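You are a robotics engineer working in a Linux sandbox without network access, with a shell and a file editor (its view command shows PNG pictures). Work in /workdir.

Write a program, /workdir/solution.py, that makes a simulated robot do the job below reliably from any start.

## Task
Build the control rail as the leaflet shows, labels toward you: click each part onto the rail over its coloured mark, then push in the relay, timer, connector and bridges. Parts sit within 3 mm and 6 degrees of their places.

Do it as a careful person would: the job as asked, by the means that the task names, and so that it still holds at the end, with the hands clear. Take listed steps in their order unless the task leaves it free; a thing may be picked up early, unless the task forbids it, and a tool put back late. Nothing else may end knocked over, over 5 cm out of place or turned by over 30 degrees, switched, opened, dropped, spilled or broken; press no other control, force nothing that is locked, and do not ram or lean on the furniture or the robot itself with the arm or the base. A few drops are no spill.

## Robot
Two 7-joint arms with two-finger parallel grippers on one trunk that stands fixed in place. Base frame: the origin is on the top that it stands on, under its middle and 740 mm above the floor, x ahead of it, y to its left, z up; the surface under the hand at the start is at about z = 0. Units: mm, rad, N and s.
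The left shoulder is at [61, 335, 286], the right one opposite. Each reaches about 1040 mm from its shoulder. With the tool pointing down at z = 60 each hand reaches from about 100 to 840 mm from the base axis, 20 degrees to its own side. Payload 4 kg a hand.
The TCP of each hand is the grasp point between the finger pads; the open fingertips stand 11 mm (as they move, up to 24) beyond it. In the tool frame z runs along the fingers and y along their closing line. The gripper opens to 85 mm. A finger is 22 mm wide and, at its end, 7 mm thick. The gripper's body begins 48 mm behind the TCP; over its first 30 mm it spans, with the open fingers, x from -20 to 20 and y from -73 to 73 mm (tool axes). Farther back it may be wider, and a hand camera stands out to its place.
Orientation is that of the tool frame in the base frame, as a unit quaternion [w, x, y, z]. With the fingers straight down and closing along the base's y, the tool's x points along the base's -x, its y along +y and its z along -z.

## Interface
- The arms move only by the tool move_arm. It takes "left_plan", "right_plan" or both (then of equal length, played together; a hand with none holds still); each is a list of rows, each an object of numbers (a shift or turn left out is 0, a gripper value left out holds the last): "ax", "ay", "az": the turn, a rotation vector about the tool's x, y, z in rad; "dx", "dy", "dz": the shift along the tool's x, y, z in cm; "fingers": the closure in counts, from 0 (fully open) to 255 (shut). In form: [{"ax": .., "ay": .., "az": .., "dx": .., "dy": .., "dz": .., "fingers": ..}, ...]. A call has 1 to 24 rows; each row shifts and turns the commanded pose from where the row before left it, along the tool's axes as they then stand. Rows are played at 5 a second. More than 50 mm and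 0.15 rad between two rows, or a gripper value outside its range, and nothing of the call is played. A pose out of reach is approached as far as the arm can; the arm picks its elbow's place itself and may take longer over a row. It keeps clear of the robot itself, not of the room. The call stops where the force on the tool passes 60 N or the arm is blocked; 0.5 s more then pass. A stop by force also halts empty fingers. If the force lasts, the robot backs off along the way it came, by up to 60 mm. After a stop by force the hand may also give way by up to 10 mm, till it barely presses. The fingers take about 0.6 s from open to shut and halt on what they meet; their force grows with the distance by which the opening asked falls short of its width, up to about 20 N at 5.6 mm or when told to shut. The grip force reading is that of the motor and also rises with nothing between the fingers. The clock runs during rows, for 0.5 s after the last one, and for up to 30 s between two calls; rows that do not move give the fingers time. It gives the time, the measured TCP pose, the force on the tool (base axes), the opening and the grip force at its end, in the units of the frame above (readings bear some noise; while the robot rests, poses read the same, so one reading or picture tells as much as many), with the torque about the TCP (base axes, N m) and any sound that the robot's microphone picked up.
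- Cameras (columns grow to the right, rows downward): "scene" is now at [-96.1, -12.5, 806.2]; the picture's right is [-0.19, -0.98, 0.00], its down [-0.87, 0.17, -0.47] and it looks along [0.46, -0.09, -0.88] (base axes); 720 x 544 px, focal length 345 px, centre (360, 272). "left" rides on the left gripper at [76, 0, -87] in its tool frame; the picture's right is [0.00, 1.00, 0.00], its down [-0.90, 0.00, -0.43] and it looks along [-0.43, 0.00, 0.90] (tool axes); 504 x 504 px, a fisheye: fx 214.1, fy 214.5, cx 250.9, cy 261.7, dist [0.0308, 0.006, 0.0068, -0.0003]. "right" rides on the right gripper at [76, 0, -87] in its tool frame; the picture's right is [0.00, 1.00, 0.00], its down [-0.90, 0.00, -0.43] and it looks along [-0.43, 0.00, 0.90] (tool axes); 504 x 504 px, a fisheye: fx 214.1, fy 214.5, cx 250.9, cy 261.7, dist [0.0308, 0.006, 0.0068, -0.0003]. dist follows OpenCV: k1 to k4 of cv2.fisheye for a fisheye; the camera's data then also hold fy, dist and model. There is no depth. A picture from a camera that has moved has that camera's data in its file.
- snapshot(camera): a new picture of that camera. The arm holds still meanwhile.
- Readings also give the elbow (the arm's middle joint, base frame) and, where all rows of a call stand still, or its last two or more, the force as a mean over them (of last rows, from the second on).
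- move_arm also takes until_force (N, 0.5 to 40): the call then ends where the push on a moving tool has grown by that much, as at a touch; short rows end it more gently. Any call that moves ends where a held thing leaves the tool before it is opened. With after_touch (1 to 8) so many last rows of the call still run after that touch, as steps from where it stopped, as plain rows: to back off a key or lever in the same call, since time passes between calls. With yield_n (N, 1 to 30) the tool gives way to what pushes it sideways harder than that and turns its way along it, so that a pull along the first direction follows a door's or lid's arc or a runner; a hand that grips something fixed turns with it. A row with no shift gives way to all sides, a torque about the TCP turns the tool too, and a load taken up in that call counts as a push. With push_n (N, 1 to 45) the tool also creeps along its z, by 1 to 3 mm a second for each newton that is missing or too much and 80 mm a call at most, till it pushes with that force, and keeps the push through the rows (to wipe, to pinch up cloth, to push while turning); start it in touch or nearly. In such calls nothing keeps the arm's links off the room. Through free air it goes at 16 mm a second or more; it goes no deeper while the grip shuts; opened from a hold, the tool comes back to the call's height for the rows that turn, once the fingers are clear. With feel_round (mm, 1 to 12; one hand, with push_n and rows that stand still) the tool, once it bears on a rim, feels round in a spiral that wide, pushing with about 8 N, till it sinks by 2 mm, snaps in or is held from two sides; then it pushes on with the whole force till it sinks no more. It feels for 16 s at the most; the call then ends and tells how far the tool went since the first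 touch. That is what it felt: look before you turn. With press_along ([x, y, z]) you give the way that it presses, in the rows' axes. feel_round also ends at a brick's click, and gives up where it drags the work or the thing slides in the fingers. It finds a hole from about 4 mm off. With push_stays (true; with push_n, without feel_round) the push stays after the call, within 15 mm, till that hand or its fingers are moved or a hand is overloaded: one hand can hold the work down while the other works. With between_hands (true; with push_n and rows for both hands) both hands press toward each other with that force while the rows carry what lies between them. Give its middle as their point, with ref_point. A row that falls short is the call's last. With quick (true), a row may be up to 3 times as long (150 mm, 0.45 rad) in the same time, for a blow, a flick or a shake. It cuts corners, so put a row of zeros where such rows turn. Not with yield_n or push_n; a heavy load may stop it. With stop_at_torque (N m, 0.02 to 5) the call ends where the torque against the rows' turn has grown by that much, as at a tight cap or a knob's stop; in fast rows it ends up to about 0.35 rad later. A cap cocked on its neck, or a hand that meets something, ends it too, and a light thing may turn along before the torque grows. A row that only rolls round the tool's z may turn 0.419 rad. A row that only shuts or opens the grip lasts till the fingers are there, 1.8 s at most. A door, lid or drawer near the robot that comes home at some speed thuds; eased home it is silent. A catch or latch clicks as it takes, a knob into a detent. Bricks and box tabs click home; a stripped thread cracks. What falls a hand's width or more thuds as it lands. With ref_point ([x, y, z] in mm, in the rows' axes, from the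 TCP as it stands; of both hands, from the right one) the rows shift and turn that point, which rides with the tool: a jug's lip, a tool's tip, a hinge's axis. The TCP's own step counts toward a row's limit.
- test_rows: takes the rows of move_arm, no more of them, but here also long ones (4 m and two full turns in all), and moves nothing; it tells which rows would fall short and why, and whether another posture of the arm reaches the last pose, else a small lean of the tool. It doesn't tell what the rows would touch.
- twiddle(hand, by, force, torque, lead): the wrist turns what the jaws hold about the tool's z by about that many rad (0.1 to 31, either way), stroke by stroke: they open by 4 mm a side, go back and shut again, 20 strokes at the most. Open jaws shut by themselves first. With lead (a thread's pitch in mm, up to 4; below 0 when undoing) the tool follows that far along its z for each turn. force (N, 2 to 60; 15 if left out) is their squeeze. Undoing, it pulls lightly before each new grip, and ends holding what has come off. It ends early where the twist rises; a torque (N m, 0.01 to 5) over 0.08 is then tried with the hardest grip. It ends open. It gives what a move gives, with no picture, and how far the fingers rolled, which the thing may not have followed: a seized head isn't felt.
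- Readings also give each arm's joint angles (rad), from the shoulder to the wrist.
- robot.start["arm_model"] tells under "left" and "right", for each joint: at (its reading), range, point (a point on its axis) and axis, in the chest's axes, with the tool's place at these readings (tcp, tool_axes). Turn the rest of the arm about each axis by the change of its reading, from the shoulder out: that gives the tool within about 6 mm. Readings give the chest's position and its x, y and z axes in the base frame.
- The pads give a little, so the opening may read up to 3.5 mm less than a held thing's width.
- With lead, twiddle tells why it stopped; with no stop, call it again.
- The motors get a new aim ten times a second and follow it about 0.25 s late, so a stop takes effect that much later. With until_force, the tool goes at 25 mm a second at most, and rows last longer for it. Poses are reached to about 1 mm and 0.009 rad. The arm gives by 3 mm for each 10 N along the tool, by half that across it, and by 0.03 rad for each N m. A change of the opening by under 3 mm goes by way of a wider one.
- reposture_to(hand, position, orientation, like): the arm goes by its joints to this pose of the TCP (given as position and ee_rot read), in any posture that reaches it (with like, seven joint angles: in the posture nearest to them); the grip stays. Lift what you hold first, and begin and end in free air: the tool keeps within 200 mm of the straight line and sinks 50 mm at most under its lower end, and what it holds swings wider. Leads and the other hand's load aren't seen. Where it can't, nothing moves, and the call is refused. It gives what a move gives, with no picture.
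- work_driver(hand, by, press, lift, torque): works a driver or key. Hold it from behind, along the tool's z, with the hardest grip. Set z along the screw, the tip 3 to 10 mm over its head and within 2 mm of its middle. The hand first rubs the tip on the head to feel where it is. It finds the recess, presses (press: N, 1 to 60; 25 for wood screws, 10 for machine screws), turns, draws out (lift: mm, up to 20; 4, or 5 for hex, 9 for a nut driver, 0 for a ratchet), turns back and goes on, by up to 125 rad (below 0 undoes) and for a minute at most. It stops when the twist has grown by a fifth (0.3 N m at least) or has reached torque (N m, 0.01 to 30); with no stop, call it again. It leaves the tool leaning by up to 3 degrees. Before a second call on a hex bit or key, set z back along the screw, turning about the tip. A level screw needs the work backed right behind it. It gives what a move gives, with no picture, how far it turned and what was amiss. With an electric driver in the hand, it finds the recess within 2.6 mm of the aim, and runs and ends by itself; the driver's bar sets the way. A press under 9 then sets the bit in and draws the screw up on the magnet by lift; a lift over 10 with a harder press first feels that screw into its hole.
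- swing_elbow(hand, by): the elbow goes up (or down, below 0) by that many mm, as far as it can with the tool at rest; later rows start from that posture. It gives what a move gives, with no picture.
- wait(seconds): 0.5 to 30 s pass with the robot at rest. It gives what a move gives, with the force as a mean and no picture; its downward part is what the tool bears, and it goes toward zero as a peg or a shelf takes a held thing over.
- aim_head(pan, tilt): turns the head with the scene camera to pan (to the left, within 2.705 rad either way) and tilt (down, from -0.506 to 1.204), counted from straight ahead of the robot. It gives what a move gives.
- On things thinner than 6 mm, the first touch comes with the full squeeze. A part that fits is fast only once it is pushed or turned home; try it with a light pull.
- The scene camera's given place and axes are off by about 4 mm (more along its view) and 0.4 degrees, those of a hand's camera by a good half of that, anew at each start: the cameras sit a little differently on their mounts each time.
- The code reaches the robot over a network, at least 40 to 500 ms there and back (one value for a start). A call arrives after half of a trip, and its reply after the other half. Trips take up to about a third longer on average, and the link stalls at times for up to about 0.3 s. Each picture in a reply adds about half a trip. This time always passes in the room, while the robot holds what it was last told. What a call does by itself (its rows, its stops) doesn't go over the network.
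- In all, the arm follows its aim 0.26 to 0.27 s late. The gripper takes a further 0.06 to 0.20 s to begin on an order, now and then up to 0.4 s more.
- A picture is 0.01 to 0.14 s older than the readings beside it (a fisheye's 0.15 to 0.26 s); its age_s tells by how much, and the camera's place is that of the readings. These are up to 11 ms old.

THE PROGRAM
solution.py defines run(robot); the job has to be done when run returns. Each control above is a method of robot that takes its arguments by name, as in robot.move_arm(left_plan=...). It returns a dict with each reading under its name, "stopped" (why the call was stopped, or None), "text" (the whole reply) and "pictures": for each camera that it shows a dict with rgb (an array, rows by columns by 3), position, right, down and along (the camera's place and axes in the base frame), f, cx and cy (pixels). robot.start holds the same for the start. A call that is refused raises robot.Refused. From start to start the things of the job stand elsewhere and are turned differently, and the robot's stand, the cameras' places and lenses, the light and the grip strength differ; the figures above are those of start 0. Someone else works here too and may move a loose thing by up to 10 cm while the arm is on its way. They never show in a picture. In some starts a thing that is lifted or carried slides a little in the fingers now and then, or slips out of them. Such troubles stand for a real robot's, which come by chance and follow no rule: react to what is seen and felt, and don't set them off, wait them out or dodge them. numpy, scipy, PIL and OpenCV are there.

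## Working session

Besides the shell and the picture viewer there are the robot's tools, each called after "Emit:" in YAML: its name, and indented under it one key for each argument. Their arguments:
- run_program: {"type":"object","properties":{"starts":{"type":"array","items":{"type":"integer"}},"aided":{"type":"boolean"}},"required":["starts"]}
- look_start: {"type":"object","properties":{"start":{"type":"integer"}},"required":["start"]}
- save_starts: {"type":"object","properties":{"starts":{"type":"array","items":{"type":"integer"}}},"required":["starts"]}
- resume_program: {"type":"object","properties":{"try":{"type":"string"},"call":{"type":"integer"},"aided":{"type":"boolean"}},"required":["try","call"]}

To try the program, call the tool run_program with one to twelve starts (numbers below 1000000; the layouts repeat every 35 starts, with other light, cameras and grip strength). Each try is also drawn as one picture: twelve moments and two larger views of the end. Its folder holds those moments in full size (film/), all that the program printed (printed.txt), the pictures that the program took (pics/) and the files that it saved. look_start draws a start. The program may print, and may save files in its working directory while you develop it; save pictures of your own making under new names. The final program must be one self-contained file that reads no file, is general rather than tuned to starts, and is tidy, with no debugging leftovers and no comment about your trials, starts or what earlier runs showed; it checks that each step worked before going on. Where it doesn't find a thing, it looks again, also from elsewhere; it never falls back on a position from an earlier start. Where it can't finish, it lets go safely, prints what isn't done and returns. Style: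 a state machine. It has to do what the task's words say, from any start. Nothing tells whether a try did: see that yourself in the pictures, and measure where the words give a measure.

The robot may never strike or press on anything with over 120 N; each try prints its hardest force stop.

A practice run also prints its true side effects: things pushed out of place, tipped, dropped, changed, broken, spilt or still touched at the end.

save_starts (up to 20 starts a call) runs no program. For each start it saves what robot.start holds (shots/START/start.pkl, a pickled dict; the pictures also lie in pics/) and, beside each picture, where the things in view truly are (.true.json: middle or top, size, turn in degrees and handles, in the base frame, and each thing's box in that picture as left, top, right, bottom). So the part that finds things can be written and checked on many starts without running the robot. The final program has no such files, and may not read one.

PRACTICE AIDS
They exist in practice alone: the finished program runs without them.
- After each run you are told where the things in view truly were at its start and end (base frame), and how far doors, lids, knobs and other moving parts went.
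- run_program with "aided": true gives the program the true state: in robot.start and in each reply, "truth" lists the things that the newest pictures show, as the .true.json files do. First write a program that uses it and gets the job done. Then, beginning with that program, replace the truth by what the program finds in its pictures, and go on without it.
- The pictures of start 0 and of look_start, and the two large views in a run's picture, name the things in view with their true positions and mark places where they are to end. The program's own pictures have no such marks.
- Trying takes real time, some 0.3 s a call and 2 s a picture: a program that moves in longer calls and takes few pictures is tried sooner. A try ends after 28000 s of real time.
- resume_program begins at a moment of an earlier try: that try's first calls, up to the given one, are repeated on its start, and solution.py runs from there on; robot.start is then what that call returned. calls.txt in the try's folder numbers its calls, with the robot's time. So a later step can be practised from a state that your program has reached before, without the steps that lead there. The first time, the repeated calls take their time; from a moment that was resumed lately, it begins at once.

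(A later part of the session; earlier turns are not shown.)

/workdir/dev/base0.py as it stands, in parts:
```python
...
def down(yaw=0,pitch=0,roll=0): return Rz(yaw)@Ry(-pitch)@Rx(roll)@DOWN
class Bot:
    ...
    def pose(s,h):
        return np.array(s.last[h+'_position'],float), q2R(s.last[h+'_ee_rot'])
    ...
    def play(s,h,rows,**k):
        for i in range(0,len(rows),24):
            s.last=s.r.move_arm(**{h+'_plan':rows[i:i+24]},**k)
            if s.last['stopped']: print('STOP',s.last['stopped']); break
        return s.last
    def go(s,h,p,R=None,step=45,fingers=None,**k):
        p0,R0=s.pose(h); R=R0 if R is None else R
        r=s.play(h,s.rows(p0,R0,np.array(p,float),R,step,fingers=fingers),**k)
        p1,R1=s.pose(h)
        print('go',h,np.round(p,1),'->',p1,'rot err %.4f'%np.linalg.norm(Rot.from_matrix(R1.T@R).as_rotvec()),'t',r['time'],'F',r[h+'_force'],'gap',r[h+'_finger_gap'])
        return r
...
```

Emit:
run_program:
  starts: [0]
  aided: true

```text
start 0: the program ran to its end; ended at 80 s after 60 calls; force stops 0; side effects: none; picture: runs/004_start0/film.png
truly, at the start (base frame, mm): red bridge middle [204.0, 44.0, 5.0], turned 40.0 degrees; red bridge middle [221.0, -127.0, 5.0], turned -22.0 degrees; blue bridge middle [297.0, 101.0, 5.0], turned -19.0 degrees; power supply middle [559.0, -338.0, 28.0], turned 161.0 degrees; circuit breaker middle [210.0, -528.0, 32.0], turned -61.0 degrees; black relay socket middle [525.0, -505.0, 14.0], turned 105.0 degrees; teal timer socket middle [435.0, -514.0, 14.0], turned 66.0 degrees; grey rail terminal middle [410.0, 74.0, 23.0], turned -44.0 degrees; grey rail terminal middle [418.0, 0.0, 23.0], turned 57.0 degrees; grey rail terminal middle [58.0, 147.0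, 23.0], turned 50.0 degrees; grey rail terminal middle [517.0, 315.0, 23.0], turned -43.0 degrees; blue rail terminal middle [459.0, -74.0, 23.0], turned -11.0 degrees; blue rail terminal middle [431.0, 367.0, 23.0], turned 151.0 degrees; green rail terminal middle [328.0, 405.0, 23.0], turned 170.0 degrees; green rail terminal middle [166.0, 227.0, 23.0], turned -102.0 degrees; end stop middle [549.0, 191.0, 19.0], turned 48.0 degrees
truly, at the end (base frame, mm): red bridge middle [204.0, 44.0, 5.0], turned 40.0 degrees; red bridge middle [221.0, -127.0, 5.0], turned -22.0 degrees; blue bridge middle [297.0, 101.0, 5.0], turned -19.0 degrees; power supply middle [559.0, -338.0, 28.0], turned 161.0 degrees; circuit breaker middle [210.0, -528.0, 32.0], turned -61.0 degrees; black relay socket middle [525.0, -505.0, 14.0], turned 105.0 degrees; teal timer socket middle [435.0, -514.0, 14.0], turned 66.0 degrees; grey rail terminal middle [410.0, 74.0, 23.0], turned -44.0 degrees; grey rail terminal middle [418.0, 0.0, 23.0], turned 57.0 degrees; grey rail terminal middle [58.0, 147.0, 23.0], turned 50.0 degrees; grey rail terminal middle [517.0, 315.0, 23.0], turned -43.0 degrees; blue rail terminal middle [459.0, -74.0, 23.0], turned -11.0 degrees; blue rail terminal middle [431.0, 367.0, 23.0], turned 151.0 degrees; green rail terminal middle [328.0, 405.0, 23.0], turned 170.0 degrees; green rail terminal middle [166.0, 227.0, 23.0], turned -102.0 degrees; end stop middle [549.0, 191.0, 19.0], turned 48.0 degrees
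F [0.8, 0.8, -0.7] gap 85.1
go right [453. -40.  90.] -> [453.  -38.5  90.9] rot err 0.0020 t 16.5 F [0.9, -0.9, 0.0] gap 85.1
go right [ 453. -150.   90.] -> [ 453.7 -151.5   90.6] rot err 0.0063 t 18.4 F [0.0, -0.9, -0.3] gap 85.1
go right [ 330 -100  200] -> [329.8 -98.6 199. ] rot err 0.0060 t 21.8 F [0.5, -0.1, -0.7] gap 85.1
go right [ 310 -140   50] -> [ 309.7 -141.5   50.5] rot err 0.0087 t 23.4 F [-0.8, -0.9, 0.0] gap 85.1
go right [310 -80  50] -> [310.  -80.2  49. ] rot err 0.0049 t 25.1 F [-0.2, -0.7, -0.3] gap 85.1
go right [310 -20  50] -> [310.8 -20.8  49.8] rot err 0.0066 t 26.8 F [1.4, -2.2, 0.5] gap 84.6
go right [310  20  50] -> [309.8  20.9  51.4] rot err 0.0102 t 28.3 F [0.8, 0.8, 0.2] gap 85.9
go right [310 -60  70] -> [309.2 -60.2  70.9] rot err 0.0040 t 32.0 F [-0.1, -0.4, 0.1] gap 85.1
go right [310 -60  70] -> [310.1 -60.2  69.4] rot err 0.0100 t 36.4 F [0.7, 0.1, -0.5] gap 85.1
go right [310 -60  70] -> [309.6 -60.2  70.8] rot err 0.0053 t 39.6 F [0.6, 0.6, 0.3] gap 85.1
go right [310 -60 170] -> [310.3 -60.9 170.6] rot err 0.0040 t 43.3 F [-0.1, -1.0, 0.2] gap 85.1
go right [ 500 -330  170] -> [ 498.9 -329.9  167.7] rot err 0.0085 t 45.7 F [-0.5, -0.2, -0.2] gap 85.1
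go right [ 500 -330   90] -> [ 501.5 -329.1   90.5] rot err 0.0060 t 47.7 F [-0.7, -0.1, -0.9] gap 85.1
go right [ 500 -330  170] -> [ 499.6 -330.1  171.2] rot err 0.0089 t 49.5 F [0.3, -0.1, 0.7] gap 85.1
go right [ 500 -500  170] -> [ 500.4 -499.6  167.7] rot err 0.0060 t 51.9 F [-0.1, 0.7, 0.3] gap 85.1
go right [ 500 -500   90] -> [ 501.7 -502.7   98.4] rot err 0.0206 t 53.1 F [-0.2, -0.1, 0.3] gap 85.1
go right [ 500 -500  170] -> [ 501.  -499.5  171.9] rot err 0.0045 t 56.1 F [0.2, -0.4, -0.5] gap 85.1
go right [ 200 -230  170] -> [ 198.8 -230.9  169.1] rot err 0.0075 t 59.5 F [-0.1, 0.2, -0.1] gap 85.1
go right [ 200 -230   90] -> [ 199.2 -229.9  135.7] rot err 0.0057 t 61.9 F [0.3, 0.9, 0.6] gap 85.1
go right [ 200 -230  170] -> [ 198.8 -230.3  169.1] rot err 0.0060 t 63.5 F [0.0, 0.3, 0.9] gap 85.1
go right [ 220 -127  170] -> [ 221.1 -126.9  170.2] rot err 0.0110 t 65.3 F [-0.4, 0.1, 0.3] gap 85.1
go right [ 220 -127   90] -> [ 220.  -126.7   89.5] rot err 0.0028 t 66.5 F [-1.0, -0.2, -0.8] gap 85.1
go right [ 220 -127  170] -> [ 219.4 -127.4  171.1] rot err 0.0085 t 68.2 F [-0.1, -0.4, -1.0] gap 85.1
grip 0 85.1 0.0 69.2
grip 50 68.2 0.0 71.3
grip 100 52.5 0.0 73.2
grip 150 35.2 0.0 74.8
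grip 200 18.2 0.1 76.5
grip 230 8.4 0.2 78.2
grip 255 0.0 16.3 79.8
```

```bash
cd /workdir; ls runs/004_start0 runs/004_start0/pics; head -60 runs/004_start0/printed.txt | cut -c1-400; head -20 runs/004_start0/calls.txt | cut -c1-200
```

```text
runs/004_start0:
calls.txt
film
film.png
pics
printed.txt
solution.py

runs/004_start0/pics:
000_left.json
000_left.png
000_right.json
000_right.png
000_scene.json
000_scene.png
004_right.json
004_right.png
006_right.json
006_right.png
008_right.json
008_right.png
011_right.json
011_right.png
013_right.json
013_right.png
015_right.json
015_right.png
018_right.json
018_right.png
021_right.json
021_right.png
024_right.json
024_right.png
026_right.json
026_right.png
028_right.json
028_right.png
031_right.json
031_right.png
035_right.json
035_right.png
040_right.json
040_right.png
045_right.json
045_right.png
050_right.json
050_right.png
055_right.json
055_right.png
058_right.json
058_right.png
061_right.json
061_right.png
063_right.json
063_right.png
065_right.json
065_right.png
068_right.json
068_right.png
070_right.json
070_right.png
072_right.json
072_right.png
go left [350 330 300] -> [349.  330.3 300.3] rot err 0.0028 t 3.8 F [-0.5, -0.1, 0.3] gap 85.0
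time: 3.8
left_position: [349.0, 330.3, 300.3]
left_ee_rot: [0.001, 0.0, 1.0, -0.001]
left_force: [-0.5, -0.1, 0.3]
left_torque: [-0.03, 0.04, 0.01]
left_finger_gap: 85.0
left_grip_force: 0.0
left_joint angles: [-1.281, 0.499, -1.805, 1.881, 0.492, 1.405, 2.499]
left_elbow: [101.5, 521.0, 658.7]
right_position: [458.1, -292.9, 315.3]
right_ee_rot: [0.0, 0.0, 1.0, 0.0]
right_force: [0.1, 0.7, 0.1]
right_torque: [0.01, -0.01, -0.04]
right_finger_gap: 85.1
right_grip_force: 0.0
right_joint angles: [-0.766, 0.62, -1.48, 1.548, 0.618, 1.536, 2.424]
right_elbow: [222.0, -505.5, 630.3]
left joints allow a turn about the tool's z of: [1.396, -6.109]
chest position: [0.2, 0.1, 285.7]
chest axes: [[1.0, 0.0001, 0.0], [-0.0001, 1.0, 0.0], [0.0, 0.0, 1.0]]
head pan, tilt: [-0.192, 1.079]
dict_keys(['stopped', 'text', 'time', 'left_position', 'left_ee_rot', 'left_force', 'left_torque', 'left_finger_gap', 'left_grip_force', 'left_joint angles', 'left_elbow', 'right_position', 'right_ee_rot', 'right_force', 'right_torque', 'right_finger_gap', 'right_grip_force', 'right_joint angles', 'right_elbow', "left joints allow a turn about the tool's z of", 'chest position', 'chest axes', 'hea
go right [ 330 -100  260] -> [ 328.6 -100.4  260.3] rot err 0.0028 t 5.9 F [-0.5, 1.0, 0.2] gap 85.1
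taken
dict_keys(['stopped', 'text', 'taken', 'truth', 'pictures'])
go right [ 480. -150.  180.] -> [ 481.2 -149.9  179.5] rot err 0.0072 t 8.1 F [-0.1, 1.4, -0.1] gap 85.1
go right [480. -40. 180.] -> [478.6 -39.7 179.8] rot err 0.0049 t 10.0 F [0.1, 1.2, -0.9] gap 85.1
go right [480.  70. 180.] -> [479.   70.3 179.6] rot err 0.0089 t 12.0 F [-0.3, 0.2, 0.4] gap 85.1
go right [453.  70.  90.] -> [453.7  69.8  90.3] rot err 0.0040 t 13.9 F [0.8, 0.8, -0.7] gap 85.1
go right [453. -40.  90.] -> [453.  -38.5  90.9] rot err 0.0020 t 16.5 F [0.9, -0.9, 0.0] gap 85.1
go right [ 453. -150.   90.] -> [ 453.7 -151.5   90.6] rot err 0.0063 t 18.4 F [0.0, -0.9, -0.3] gap 85.1
go right [ 330 -100  200] -> [329.8 -98.6 199. ] rot err 0.0060 t 21.8 F [0.5, -0.1, -0.7] gap 85.1
go right [ 310 -140   50] -> [ 309.7 -141.5   50.5] rot err 0.0087 t 23.4 F [-0.8, -0.9, 0.0] gap 85.1
go right [310 -80  50] -> [310.  -80.2  49. ] rot err 0.0049 t 25.1 F [-0.2, -0.7, -0.3] gap 85.1
go right [310 -20  50] -> [310.8 -20.8  49.8] rot err 0.0066 t 26.8 F [1.4, -2.2, 0.5] gap 84.6
go right [310  20  50] -> [309.8  20.9  51.4] rot err 0.0102 t 28.3 F [0.8, 0.8, 0.2] gap 85.9
go right [310 -60  70] -> [309.2 -60.2  70.9] rot err 0.0040 t 32.0 F [-0.1, -0.4, 0.1] gap 85.1
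go right [310 -60  70] -> [310.1 -60.2  69.4] rot err 0.0100 t 36.4 F [0.7, 0.1, -0.5] gap 85.1
go right [310 -60  70] -> [309.6 -60.2  70.8] rot err 0.0053 t 39.6 F [0.6, 0.6, 0.3] gap 85.1
go right [310 -60 170] -> [310.3 -60.9 170.6] rot err 0.0040 t 43.3 F [-0.1, -1.0, 0.2] gap 85.1
go right [ 500 -330  170] -> [ 498.9 -329.9  167.7] rot err 0.0085 t 45.7 F [-0.5, -0.2, -0.2] gap 85.1
go right [ 500 -330   90] -> [ 501.5 -329.1   90.5] rot err 0.0060 t 47.7 F [-0.7, -0.1, -0.9] gap 85.1
go right [ 500 -330  170] -> [ 499.6 -330.1  171.2] rot err 0.0089 t 49.5 F [0.3, -0.1, 0.7] gap 85.1
go right [ 500 -500  170] -> [ 500.4 -499.6  167.7] rot err 0.0060 t 51.9 F [-0.1, 0.7, 0.3] gap 85.1
go right [ 500 -500   90] -> [ 501.7 -502.7   98.4] rot err 0.0206 t 53.1 F [-0.2, -0.1, 0.3] gap 85.1
go right [ 500 -500  170] -> [ 501.  -499.5  171.9] rot err 0.0045 t 56.1 F [0.2, -0.4, -0.5] gap 85.1
go right [ 200 -230  170] -> [ 198.8 -230.9  169.1] rot err 0.0075 t 59.5 F [-0.1, 0.2, -0.1] gap 85.1
go right [ 200 -230   90] -> [ 199.2 -229.9  135.7] rot err 0.0057 t 61.9 F [0.3, 0.9, 0.6] gap 85.1
go right [ 200 -230  170] -> [ 198.8 -230.3  169.1] rot err 0.0060 t 63.5 F [0.0, 0.3, 0.9] gap 85.1
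go right [ 220 -127  170] -> [ 221.1 -126.9  170.2] rot err 0.0110 t 65.3 F [-0.4, 0.1, 0.3] gap 85.1
go right [ 220 -127   90] -> [ 220.  -126.7   89.5] rot err 0.0028 t 66.5 F [-1.0, -0.2, -0.8] gap 85.1
go right [ 220 -127  170] -> [ 219.4 -127.4  171.1] rot err 0.0085 t 68.2 F [-0.1, -0.4, -1.0] gap 85.1
grip 0 85.1 0.0 69.2
grip 50 68.2 0.0 71.3
grip 100 52.5 0.0 73.2
grip 150 35.2 0.0 74.8
grip 200 18.2 0.1 76.5
grip 230 8.4 0.2 78.2
grip 255 0.0 16.3 79.8
1 3.8 s move_arm
2 5.9 s move_arm
3 6.2 s snapshot
4 8.1 s move_arm
5 8.4 s snapshot
6 10.0 s move_arm
7 10.3 s snapshot
8 12.0 s move_arm
9 12.3 s snapshot
10 13.9 s move_arm
11 14.1 s snapshot
12 16.5 s move_arm
13 16.8 s snapshot
14 18.4 s move_arm
15 18.7 s snapshot
16 21.8 s move_arm
17 23.4 s move_arm
18 23.7 s snapshot
19 25.1 s move_arm
20 25.4 s snapshot
```

View /workdir/runs/004_start0/film.png

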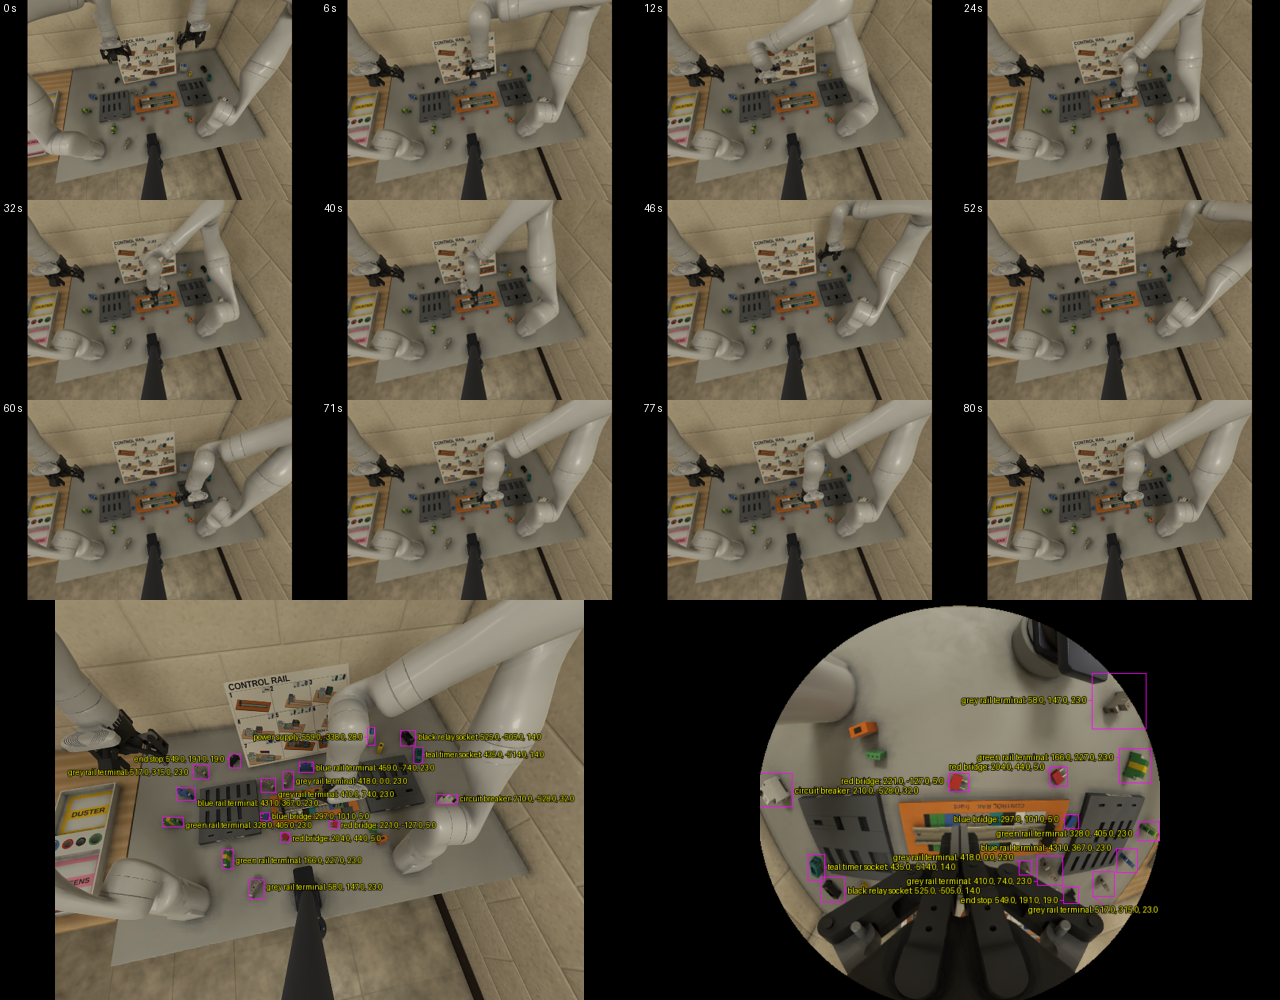

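```bash
cd /workdir; cat > dev/vt.py <<'E'
import json,numpy as np,cv2,glob,os
from PIL import Image
def load(path):
    path=path.replace('.png','').replace('.json','')
    c=json.load(open(path+'.json'))
    c={k:(np.array(v,float) if isinstance(v,list) else v) for k,v in c.items()}
    c['rgb']=np.array(Image.open(path+'.png').convert('RGB')); return c
def proj(c,P):
    d=np.asarray(P,float)-c['position']
    x,y,z=d@c['right'],d@c['down'],d@c['along']
    if c.get('model')=='fisheye':
        r=np.hypot(x,y)+1e-9; th=np.arctan2(r,z); k=c['dist']; t2=th*th
        s=th*(1+t2*(k[0]+t2*(k[1]+t2*(k[2]+t2*k[3]))))/r
        return np.stack([c['f']*x*s+c['cx'],c['fy']*y*s+c['cy']],-1)
    return np.stack([c['f']*x/z+c['cx'],c['f']*y/z+c['cy']],-1)
def ray(c,uv):
    uv=np.asarray(uv,float)
    x=(uv[...,0]-c['cx'])/c['f']; y=(uv[...,1]-c['cy'])/c.get('fy',c['f'])
    if c.get('model')=='fisheye':
        td=np.hypot(x,y)+1e-9; th=td.copy(); k=c['dist']
        for _ in range(10):
            t2=th*th; th=td/(1+t2*(k[0]+t2*(k[1]+t2*(k[2]+t2*k[3]))))
        x,y,z=x/td*np.sin(th),y/td*np.sin(th),np.cos(th)
    else: z=np.ones_like(x)
    d=x[...,None]*c['right']+y[...,None]*c['down']+z[...,None]*c['along']
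    return d/np.linalg.norm(d,axis=-1,keepdims=True)
def onz(c,uv,z=0):
    d=ray(c,uv); return c['position']+d*((z-c['position'][2])/d[...,2])[...,None]
def plane(c,o,u,v,w,h,res):
    a,b=np.meshgrid((np.arange(int(w/res))+.5)*res-w/2,(np.arange(int(h/res))+.5)*res-h/2)
    P=np.array(o,float)+a[...,None]*np.array(u,float)+b[...,None]*np.array(v,float)
    m=proj(c,P).astype(np.float32)
    return cv2.remap(c['rgb'],m[...,0],m[...,1],cv2.INTER_CUBIC)
def top(c,x,y,z,w,h,res): return plane(c,[x,y,z],[0,-1,0],[-1,0,0],w,h,res)
def persp(c,target,fov,n=700):
    d=np.array(target,float)-c['position']; d/=np.linalg.norm(d)
    r=-c['right']; r=r-d*(r@d); r/=np.linalg.norm(r); dn=np.cross(d,r)
    w=2*np.tan(np.radians(fov/2))*100
    return plane(c,c['position']+100*d,r,dn,w,w,w/n*0.99999)
def sheet(ims,cols,path):
    h=max(i.shape[0] for i in ims); w=max(i.shape[1] for i in ims)
    rows=-(-len(ims)//cols); S=np.zeros((rows*h,cols*w,3),np.uint8)
    for k,i in enumerate(ims):
        if i.ndim==2: i=np.dstack([i]*3)
        S[k//cols*h:k//cols*h+i.shape[0],k%cols*w:k%cols*w+i.shape[1]]=i
    Image.fromarray(S).save(path)
def gain(im,g=1.5): return np.clip(im.astype(float)*g,0,255).astype(np.uint8)
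E
cd dev; python3 -c "
from vt import *
ims=[load('../runs/004_start0/pics/%03d_right'%i)['rgb'][::-1,::-1] for i in (4,6,8,11,13,15)]
sheet(ims,3,'../v/a.png')
"
```

```text
(no output)
```

View /workdir/v/a.png

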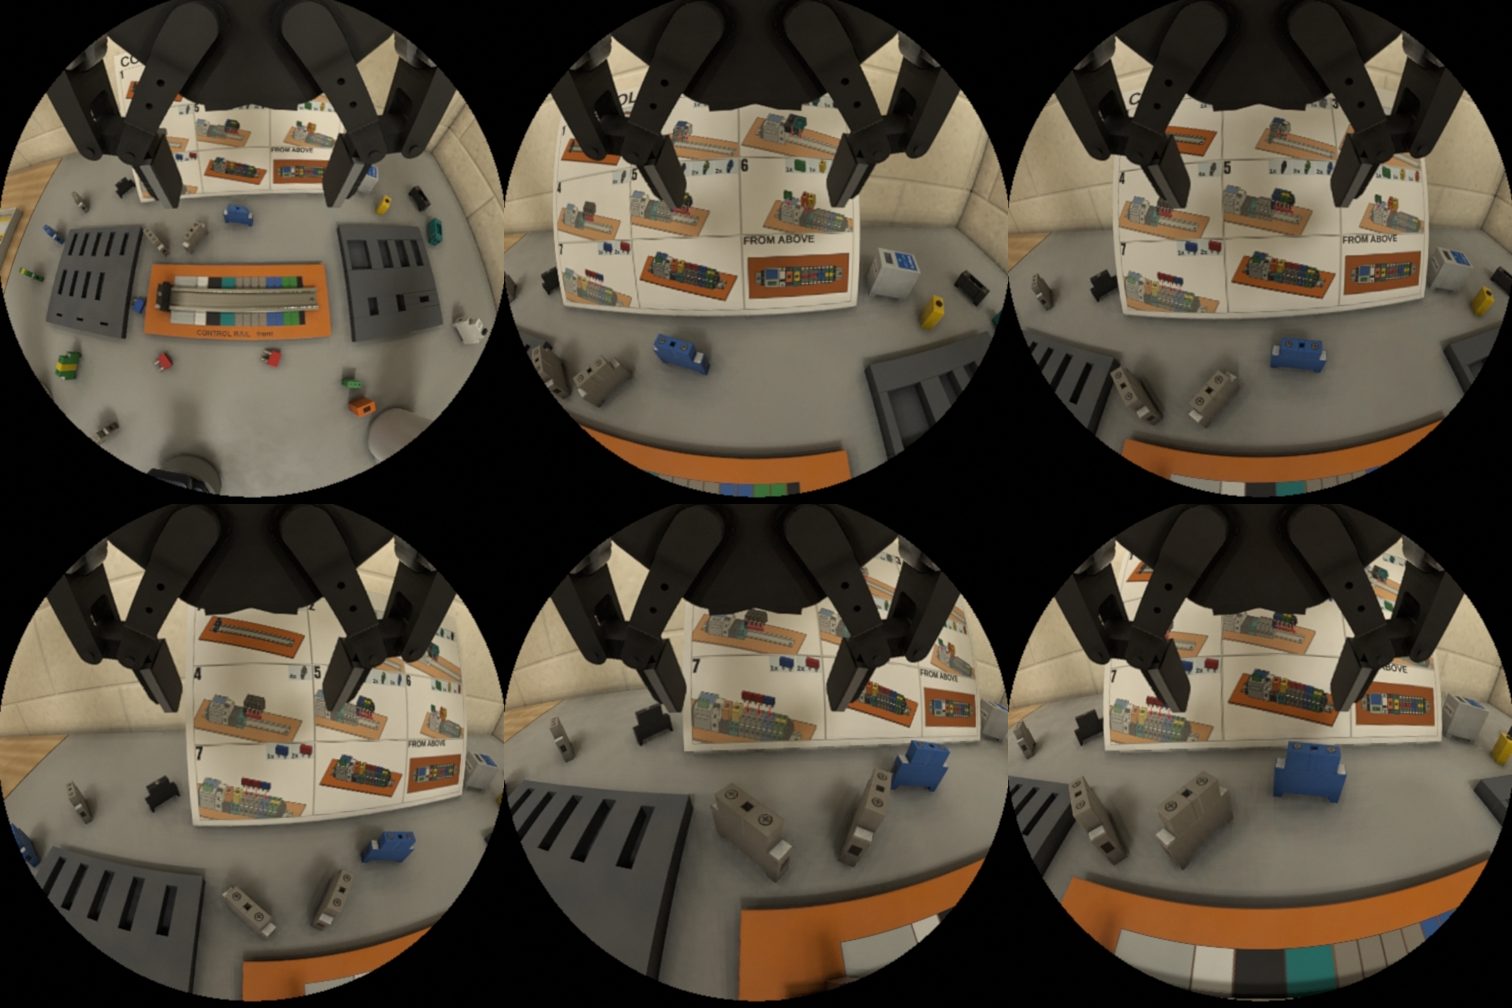

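```bash
cd /workdir/dev; python3 -c "
from vt import *
ims=[gain(load('../runs/004_start0/pics/%03d_right'%i)['rgb'][::-1,::-1],1.3) for i in (18,21,24,26,28,31,35,40,45,50,55,72)]
sheet(ims,3,'../v/a.png')
"
```

```text
(no output)
```

View /workdir/v/a.png

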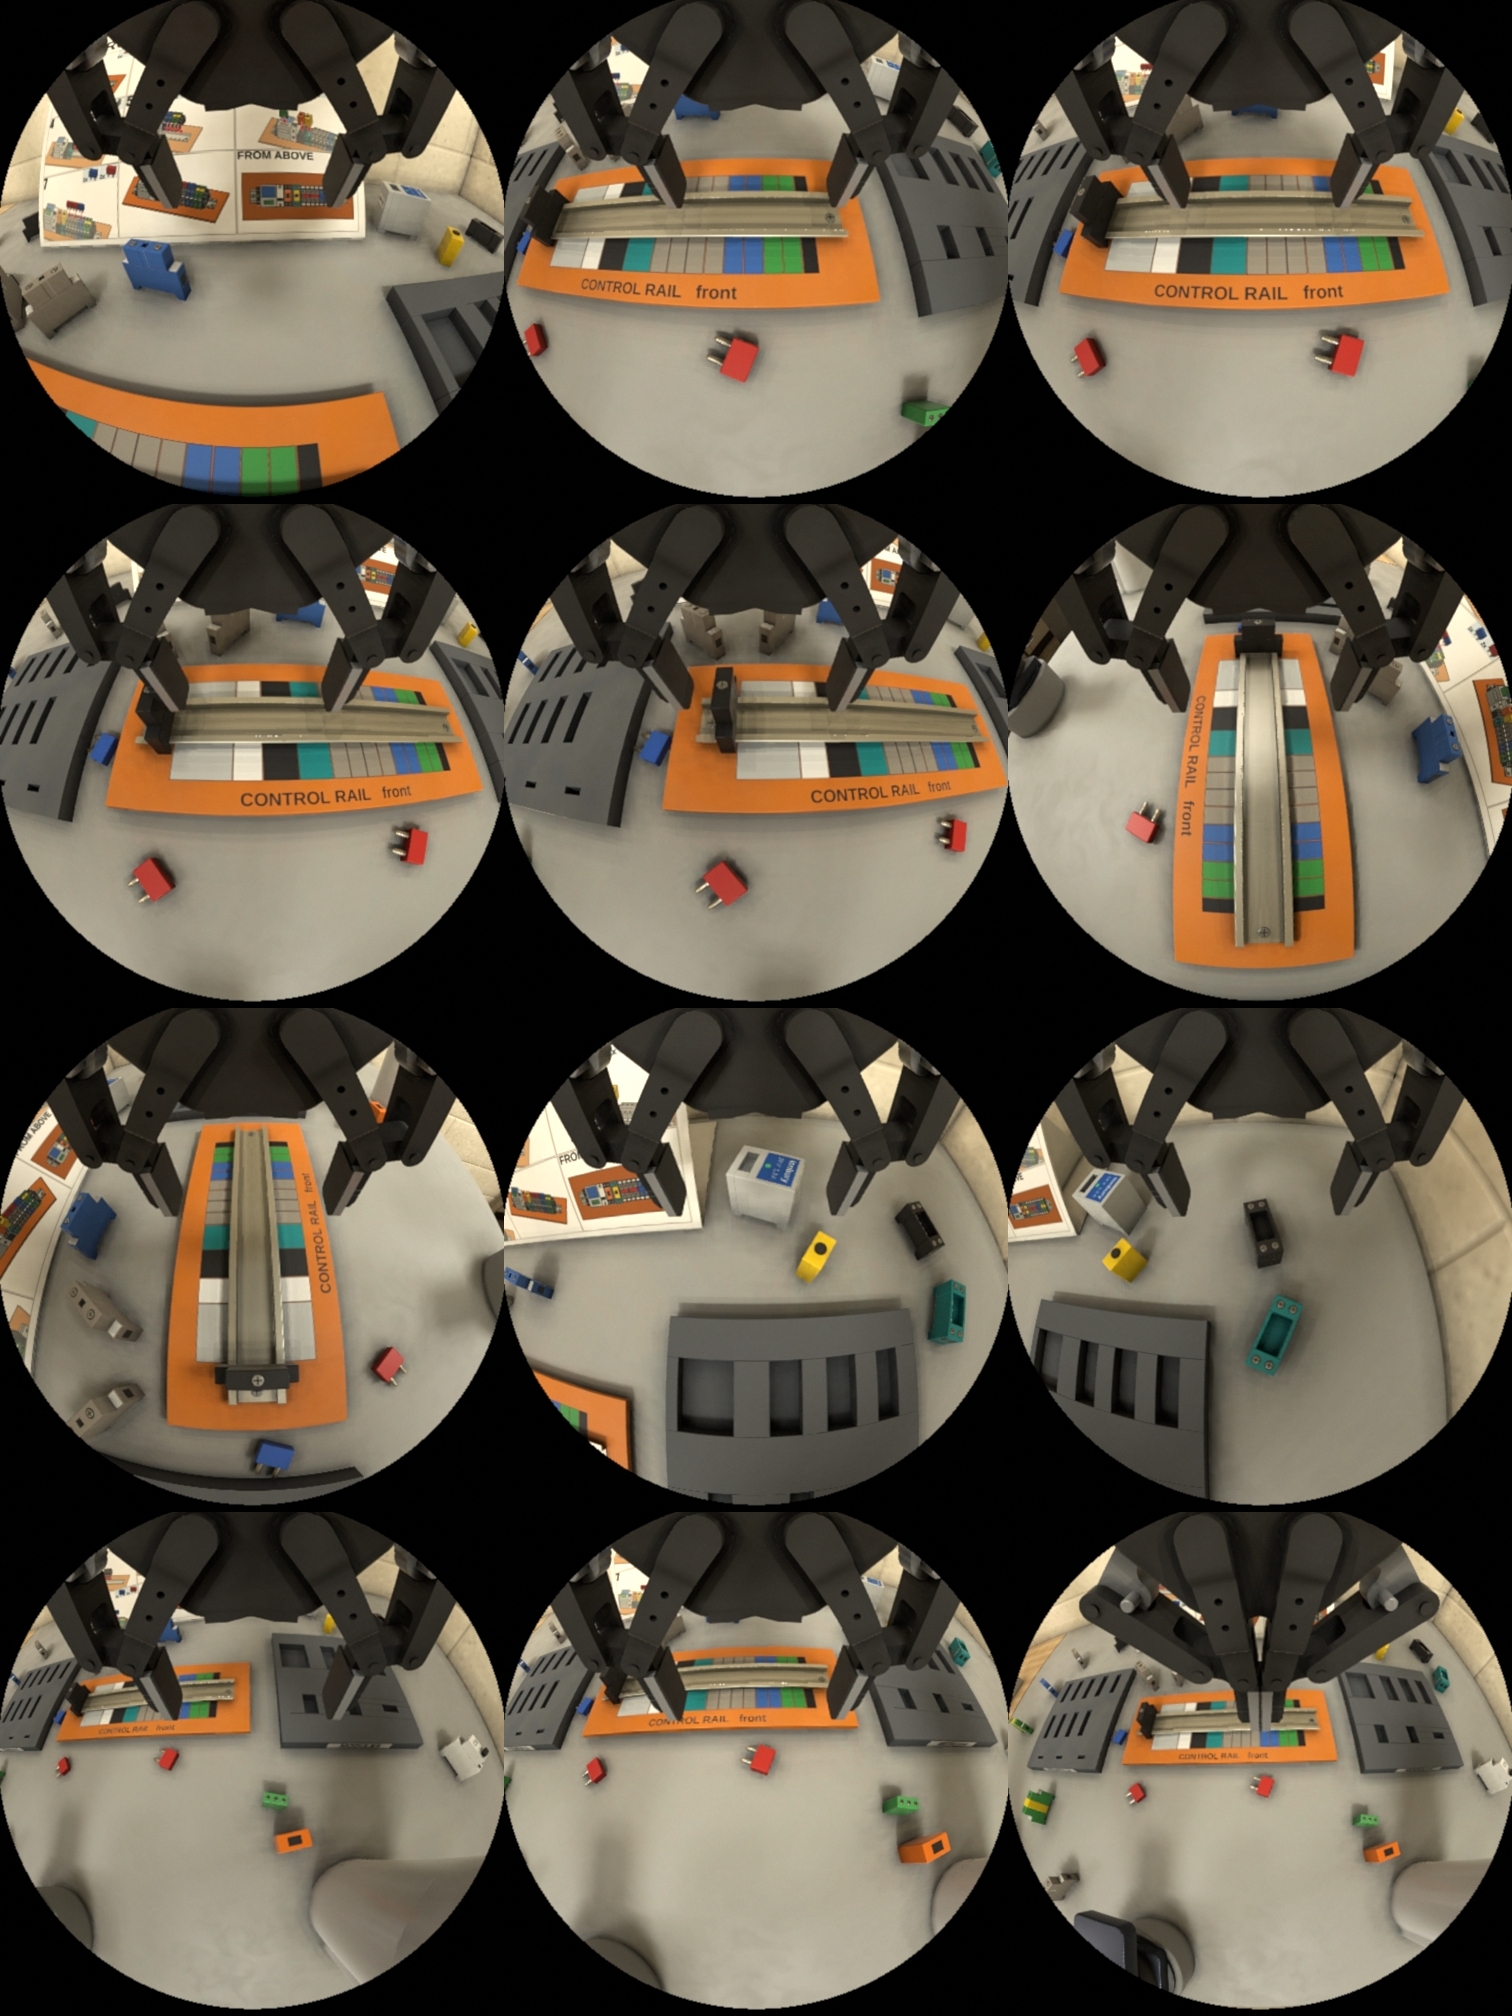

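```bash
cd /workdir/dev; python3 -c "
from vt import *
L=lambda i:load('../runs/004_start0/pics/%03d_right'%i)
def tri(obs):
    A=np.zeros((3,3));b=np.zeros(3)
    for c,uv in obs:
        d=ray(c,np.array(uv,float));M=np.eye(3)-np.outer(d,d);A+=M;b+=M@c['position']
    return np.linalg.solve(A,b)
f=lambda u,v:(503-u%504,503-v%504)
print(tri([(L(6),f(564,305)),(L(8),f(1122,316)),(L(11),f(193,824)),(L(13),f(685,751))]))
print(tri([(L(6),f(858,305)),(L(8),f(1425,297)),(L(11),f(462,794)),(L(15),f(1441,740))]))
print(tri([(L(6),f(740,158)),(L(8),f(1341,160))]))
print(tri([(L(11),f(312,663)),(L(8),f(1222,160))]))
s=load('../shots/0/pics/000_scene')
print(onz(s,np.array([[263,228],[405,200.]])))
ims=[gain(top(L(i),310,-60,6,360,160,0.25),1.3) for i in (24,31,35)]
sheet(ims,1,'../v/a.png')
"
```

```text
[511.11248158 139.57664235   5.74077648]
[ 530.95182437 -281.15230678    8.96929264]
[ 606.87580679 -133.45636693  166.74787657]
[608.81476347   2.37423113 165.49101695]
[[ 5.20554959e+02  1.49306648e+02 -1.13686838e-13]
 [ 5.42275883e+02 -2.73568719e+02  0.00000000e+00]]
```

View /workdir/v/a.png

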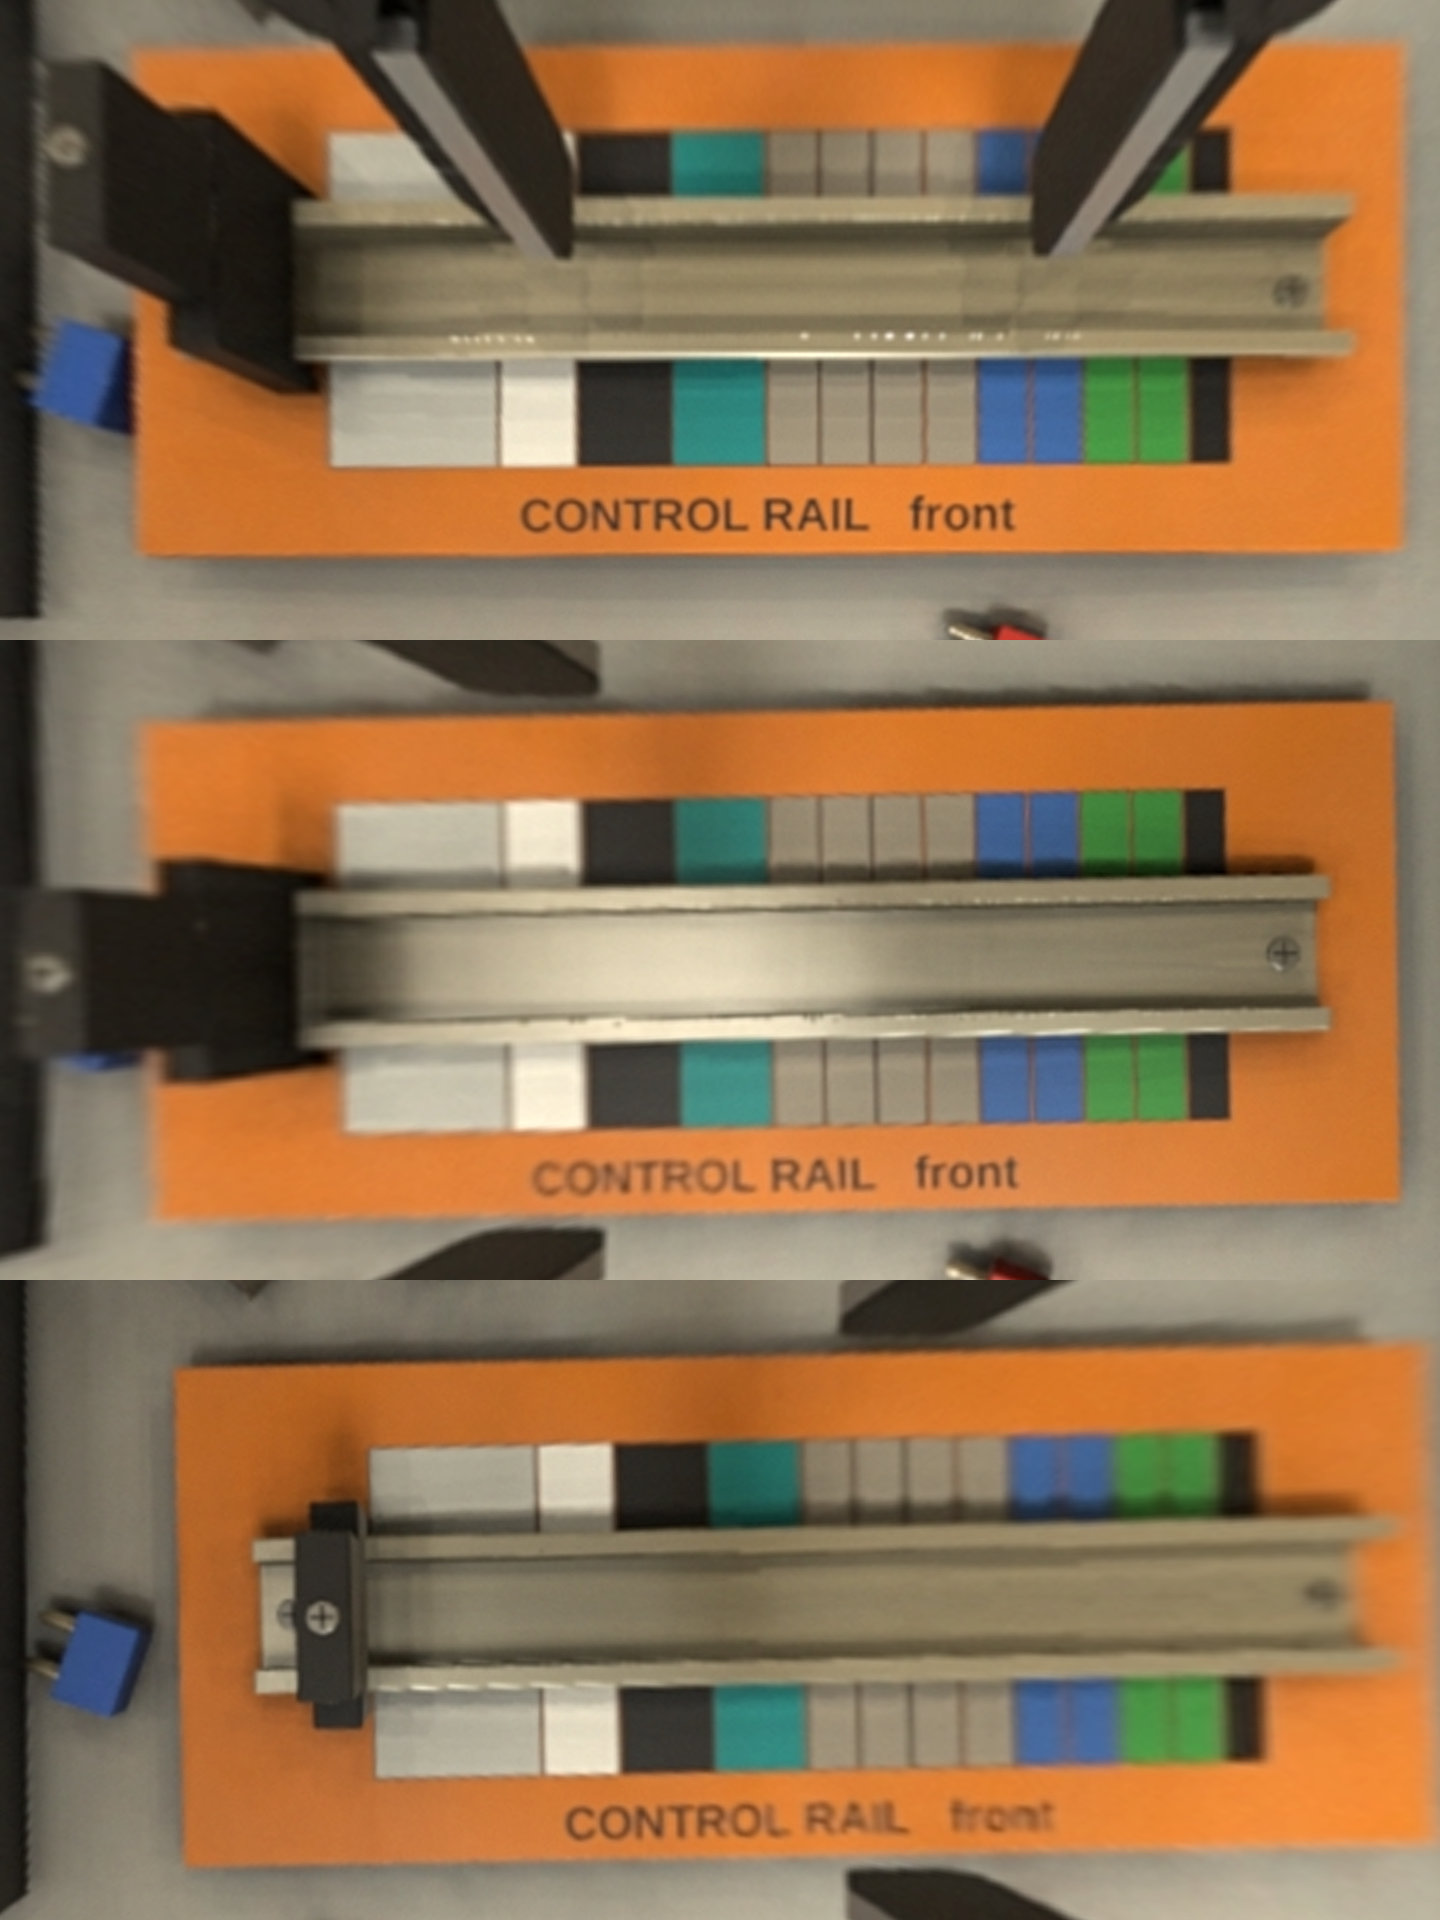

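```bash
cd /workdir; cat >> dev/base0.py <<'E'
    def shot(s,cam,name,wait=True):
        if wait: s.last=s.r.wait(seconds=0.5)
        r=s.r.snapshot(camera=cam); c=dict(r['pictures'][cam]); c['tcp'],c['R']=s.pose(cam); c['gap']=s.last[cam+'_finger_gap']; c['truth']=r.get('truth'); c['hand']=cam; c['q']=s.last[cam+'_joint angles']
        pickle.dump(c,open(name+'.pkl','wb')); return c
E
cat > dev/ex2.py <<'E'
def run(robot):
    b=Bot(robot)
    b.go('left',[350,330,300])
    b.go('right',[380,-100,260])
    o=np.array([521,-71,7.]); u=np.array([20,-421,0.]); u/=np.linalg.norm(u)
    v=np.array([math.sin(.5),0.023,math.cos(.5)]); v-=u*(u@v); v/=np.linalg.norm(v); n=np.cross(u,v)
    R=np.stack([-v,-u,-n],1); print(R,np.linalg.det(R))
    k=0
    for vv,us in [(230,(-138,0,138)),(140,(138,0,-138)),(50,(-138,0,138))]:
        for uu in us:
            p=o+uu*u+(vv+65)*v+26*n
            if k==0: b.go('right',p+60*n,R)
            b.go('right',p,R); b.shot('right','leaf%d'%k,False); k+=1
    b.go('right',p+100*n,R)
    for h,sg in (('right',-1),('left',1)):
        b.go(h,[330,-60,170],down())
        k=0
        for p,R in [((350,-60,120),down()),((340,-120,60),down()),((340,0,60),down()),((310,-30,70),down(90)),((310,-90,70),down(-60)),((380,-60,90),down(0,30)),((300,-60,70),down(0,-25)),((330,-60,80),down(0,0,25)),((330,-60,80),down(0,0,-25))]:
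            b.go(h,p,R)
            if k in(1,3): b.shot(h,'calnw_%s%d'%(h,k),False)
            b.shot(h,'cal_%s%d'%(h,k)); k+=1
        for i in range(3):
            r=b.play(h,[{}]); print(r[h+'_position'],r[h+'_ee_rot'])
        for d in (0.02,0.02,0.02,0.05,0.05,0.1,-0.1,-0.05,-0.05):
            r=b.play(h,[{'dx':d}]); print(d,r[h+'_position'],r[h+'_ee_rot'])
        b.go(h,[330,-60,170],down()); b.go(h,[380,sg*380,300],down())
E
cat dev/base0.py dev/ex2.py > solution.py
```

```text
(no output)
```

Emit:
run_program:
  starts: [0]
  aided: true

```text
start 0: the program ran to its end; ended at 148 s after 110 calls; force stops 0; side effects: none; picture: runs/005_start0/film.png
truly, at the start (base frame, mm): red bridge middle [204.0, 44.0, 5.0], turned 40.0 degrees; red bridge middle [221.0, -127.0, 5.0], turned -22.0 degrees; blue bridge middle [297.0, 101.0, 5.0], turned -19.0 degrees; power supply middle [559.0, -338.0, 28.0], turned 161.0 degrees; circuit breaker middle [210.0, -528.0, 32.0], turned -61.0 degrees; black relay socket middle [525.0, -505.0, 14.0], turned 105.0 degrees; teal timer socket middle [435.0, -514.0, 14.0], turned 66.0 degrees; grey rail terminal middle [410.0, 74.0, 23.0], turned -44.0 degrees; grey rail terminal middle [418.0, 0.0, 23.0], turned 57.0 degrees; grey rail terminal middle [58.0, 147.0, 23.0], turned 50.0 degrees; grey rail terminal middle [517.0, 315.0, 23.0], turned -43.0 degrees; blue rail terminal middle [459.0, -74.0, 23.0], turned -11.0 degrees; blue rail terminal middle [431.0, 367.0, 23.0], turned 151.0 degrees; green rail terminal middle [328.0, 405.0, 23.0], turned 170.0 degrees; green rail terminal middle [166.0, 227.0, 23.0], turned -102.0 degrees; end stop middle [549.0, 191.0, 19.0], turned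 48.0 degrees
truly, at the end (base frame, mm): red bridge middle [204.0, 44.0, 5.0], turned 40.0 degrees; red bridge middle [221.0, -127.0, 5.0], turned -22.0 degrees; blue bridge middle [297.0, 101.0, 5.0], turned -19.0 degrees; power supply middle [559.0, -338.0, 28.0], turned 161.0 degrees; circuit breaker middle [210.0, -528.0, 32.0], turned -61.0 degrees; black relay socket middle [525.0, -505.0, 14.0], turned 105.0 degrees; teal timer socket middle [435.0, -514.0, 14.0], turned 66.0 degrees; grey rail terminal middle [410.0, 74.0, 23.0], turned -44.0 degrees; grey rail terminal middle [418.0, 0.0, 23.0], turned 57.0 degrees; grey rail terminal middle [58.0, 147.0, 23.0], turned 50.0 degrees; grey rail terminal middle [517.0, 315.0, 23.0], turned -43.0 degrees; blue rail terminal middle [459.0, -74.0, 23.0], turned -11.0 degrees; blue rail terminal middle [431.0, 367.0, 23.0], turned 151.0 degrees; green rail terminal middle [328.0, 405.0, 23.0], turned 170.0 degrees; green rail terminal middle [166.0, 227.0, 23.0], turned -102.0 degrees; end stop middle [549.0, 191.0, 19.0], turned 48.0 degrees
-0.002, 0.002, 0.976, -0.217]
0.02 [329.9, -59.9, 80.0] [-0.002, 0.002, 0.976, -0.217]
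0.02 [329.9, -59.9, 80.0] [-0.002, 0.002, 0.976, -0.217]
0.05 [328.7, -59.8, 79.8] [-0.002, 0.002, 0.976, -0.217]
0.05 [328.9, -59.8, 79.9] [-0.002, 0.002, 0.976, -0.217]
0.1 [327.9, -59.6, 80.0] [-0.002, 0.002, 0.976, -0.217]
-0.1 [328.0, -59.7, 80.0] [-0.002, 0.002, 0.976, -0.217]
-0.05 [329.0, -59.8, 79.9] [-0.002, 0.002, 0.976, -0.217]
-0.05 [328.9, -59.8, 79.9] [-0.002, 0.002, 0.976, -0.217]
go right [330 -60 170] -> [330.5 -60.1 170.4] rot err 0.0102 t 84.8 F [-0.5, 0.6, -0.5] gap 85.1
go right [ 380 -380  300] -> [ 380.4 -380.6  300.4] rot err 0.0082 t 88.0 F [-0.9, 0.4, -0.1] gap 85.1
go left [330 -60 170] -> [330.  -59.4 171. ] rot err 0.0000 t 91.5 F [-0.2, 0.0, 0.0] gap 85.0
go left [350 -60 120] -> [349.8 -59.7 119. ] rot err 0.0028 t 92.8 F [1.2, -0.8, -0.2] gap 85.0
go left [ 340 -120   60] -> [ 339.4 -120.8   59.2] rot err 0.0049 t 95.7 F [-0.6, -0.6, -0.6] gap 85.0
go left [340   0  60] -> [339.6  -0.9  60.4] rot err 0.0000 t 100.0 F [0.3, -0.1, 0.2] gap 85.0
go left [310 -30  70] -> [309.9 -30.9  69.7] rot err 0.0047 t 105.1 F [0.3, 0.7, 0.0] gap 85.0
go left [310 -90  70] -> [310.1 -89.7  69.3] rot err 0.0048 t 112.0 F [-0.5, 0.1, -0.1] gap 85.0
go left [380 -60  90] -> [379.5 -60.3  90.2] rot err 0.0069 t 116.5 F [0.0, 0.2, 0.0] gap 85.0
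go left [300 -60  70] -> [300.5 -59.7  70. ] rot err 0.0090 t 121.2 F [-0.6, 0.6, 0.3] gap 85.0
go left [330 -60  80] -> [330.  -59.3  79.6] rot err 0.0115 t 124.9 F [-0.6, 0.7, 0.8] gap 85.0
go left [330 -60  80] -> [329.8 -61.4  80.3] rot err 0.0058 t 128.8 F [0.1, -0.1, 0.1] gap 85.0
[330.4, -61.3, 80.0] [0.001, 0.001, 0.977, -0.214]
[330.4, -61.3, 80.0] [0.001, 0.001, 0.977, -0.214]
[330.4, -61.3, 80.0] [0.001, 0.001, 0.977, -0.214]
0.02 [330.4, -61.3, 80.0] [0.001, 0.001, 0.977, -0.214]
0.02 [329.2, -61.0, 79.8] [0.001, 0.001, 0.977, -0.213]
0.02 [329.3, -61.1, 79.8] [0.001, 0.001, 0.977, -0.213]
0.05 [329.3, -61.1, 79.8] [0.001, 0.001, 0.977, -0.213]
0.05 [328.4, -59.7, 79.9] [0.001, 0.001, 0.977, -0.213]
0.1 [327.7, -59.6, 79.7] [0.001, 0.001, 0.977, -0.213]
-0.1 [328.5, -60.0, 79.7] [0.001, 0.0, 0.977, -0.213]
-0.05 [328.4, -59.9, 79.7] [0.001, 0.001, 0.977, -0.213]
-0.05 [329.6, -60.0, 79.8] [0.001, 0.001, 0.977, -0.213]
go left [330 -60 170] -> [330.  -60.3 170.3] rot err 0.0082 t 144.5 F [0.8, 1.2, 0.1] gap 85.0
go left [380 380 300] -> [378.8 379.7 302.2] rot err 0.0049 t 147.6 F [-0.4, 0.4, -0.1] gap 85.0
```

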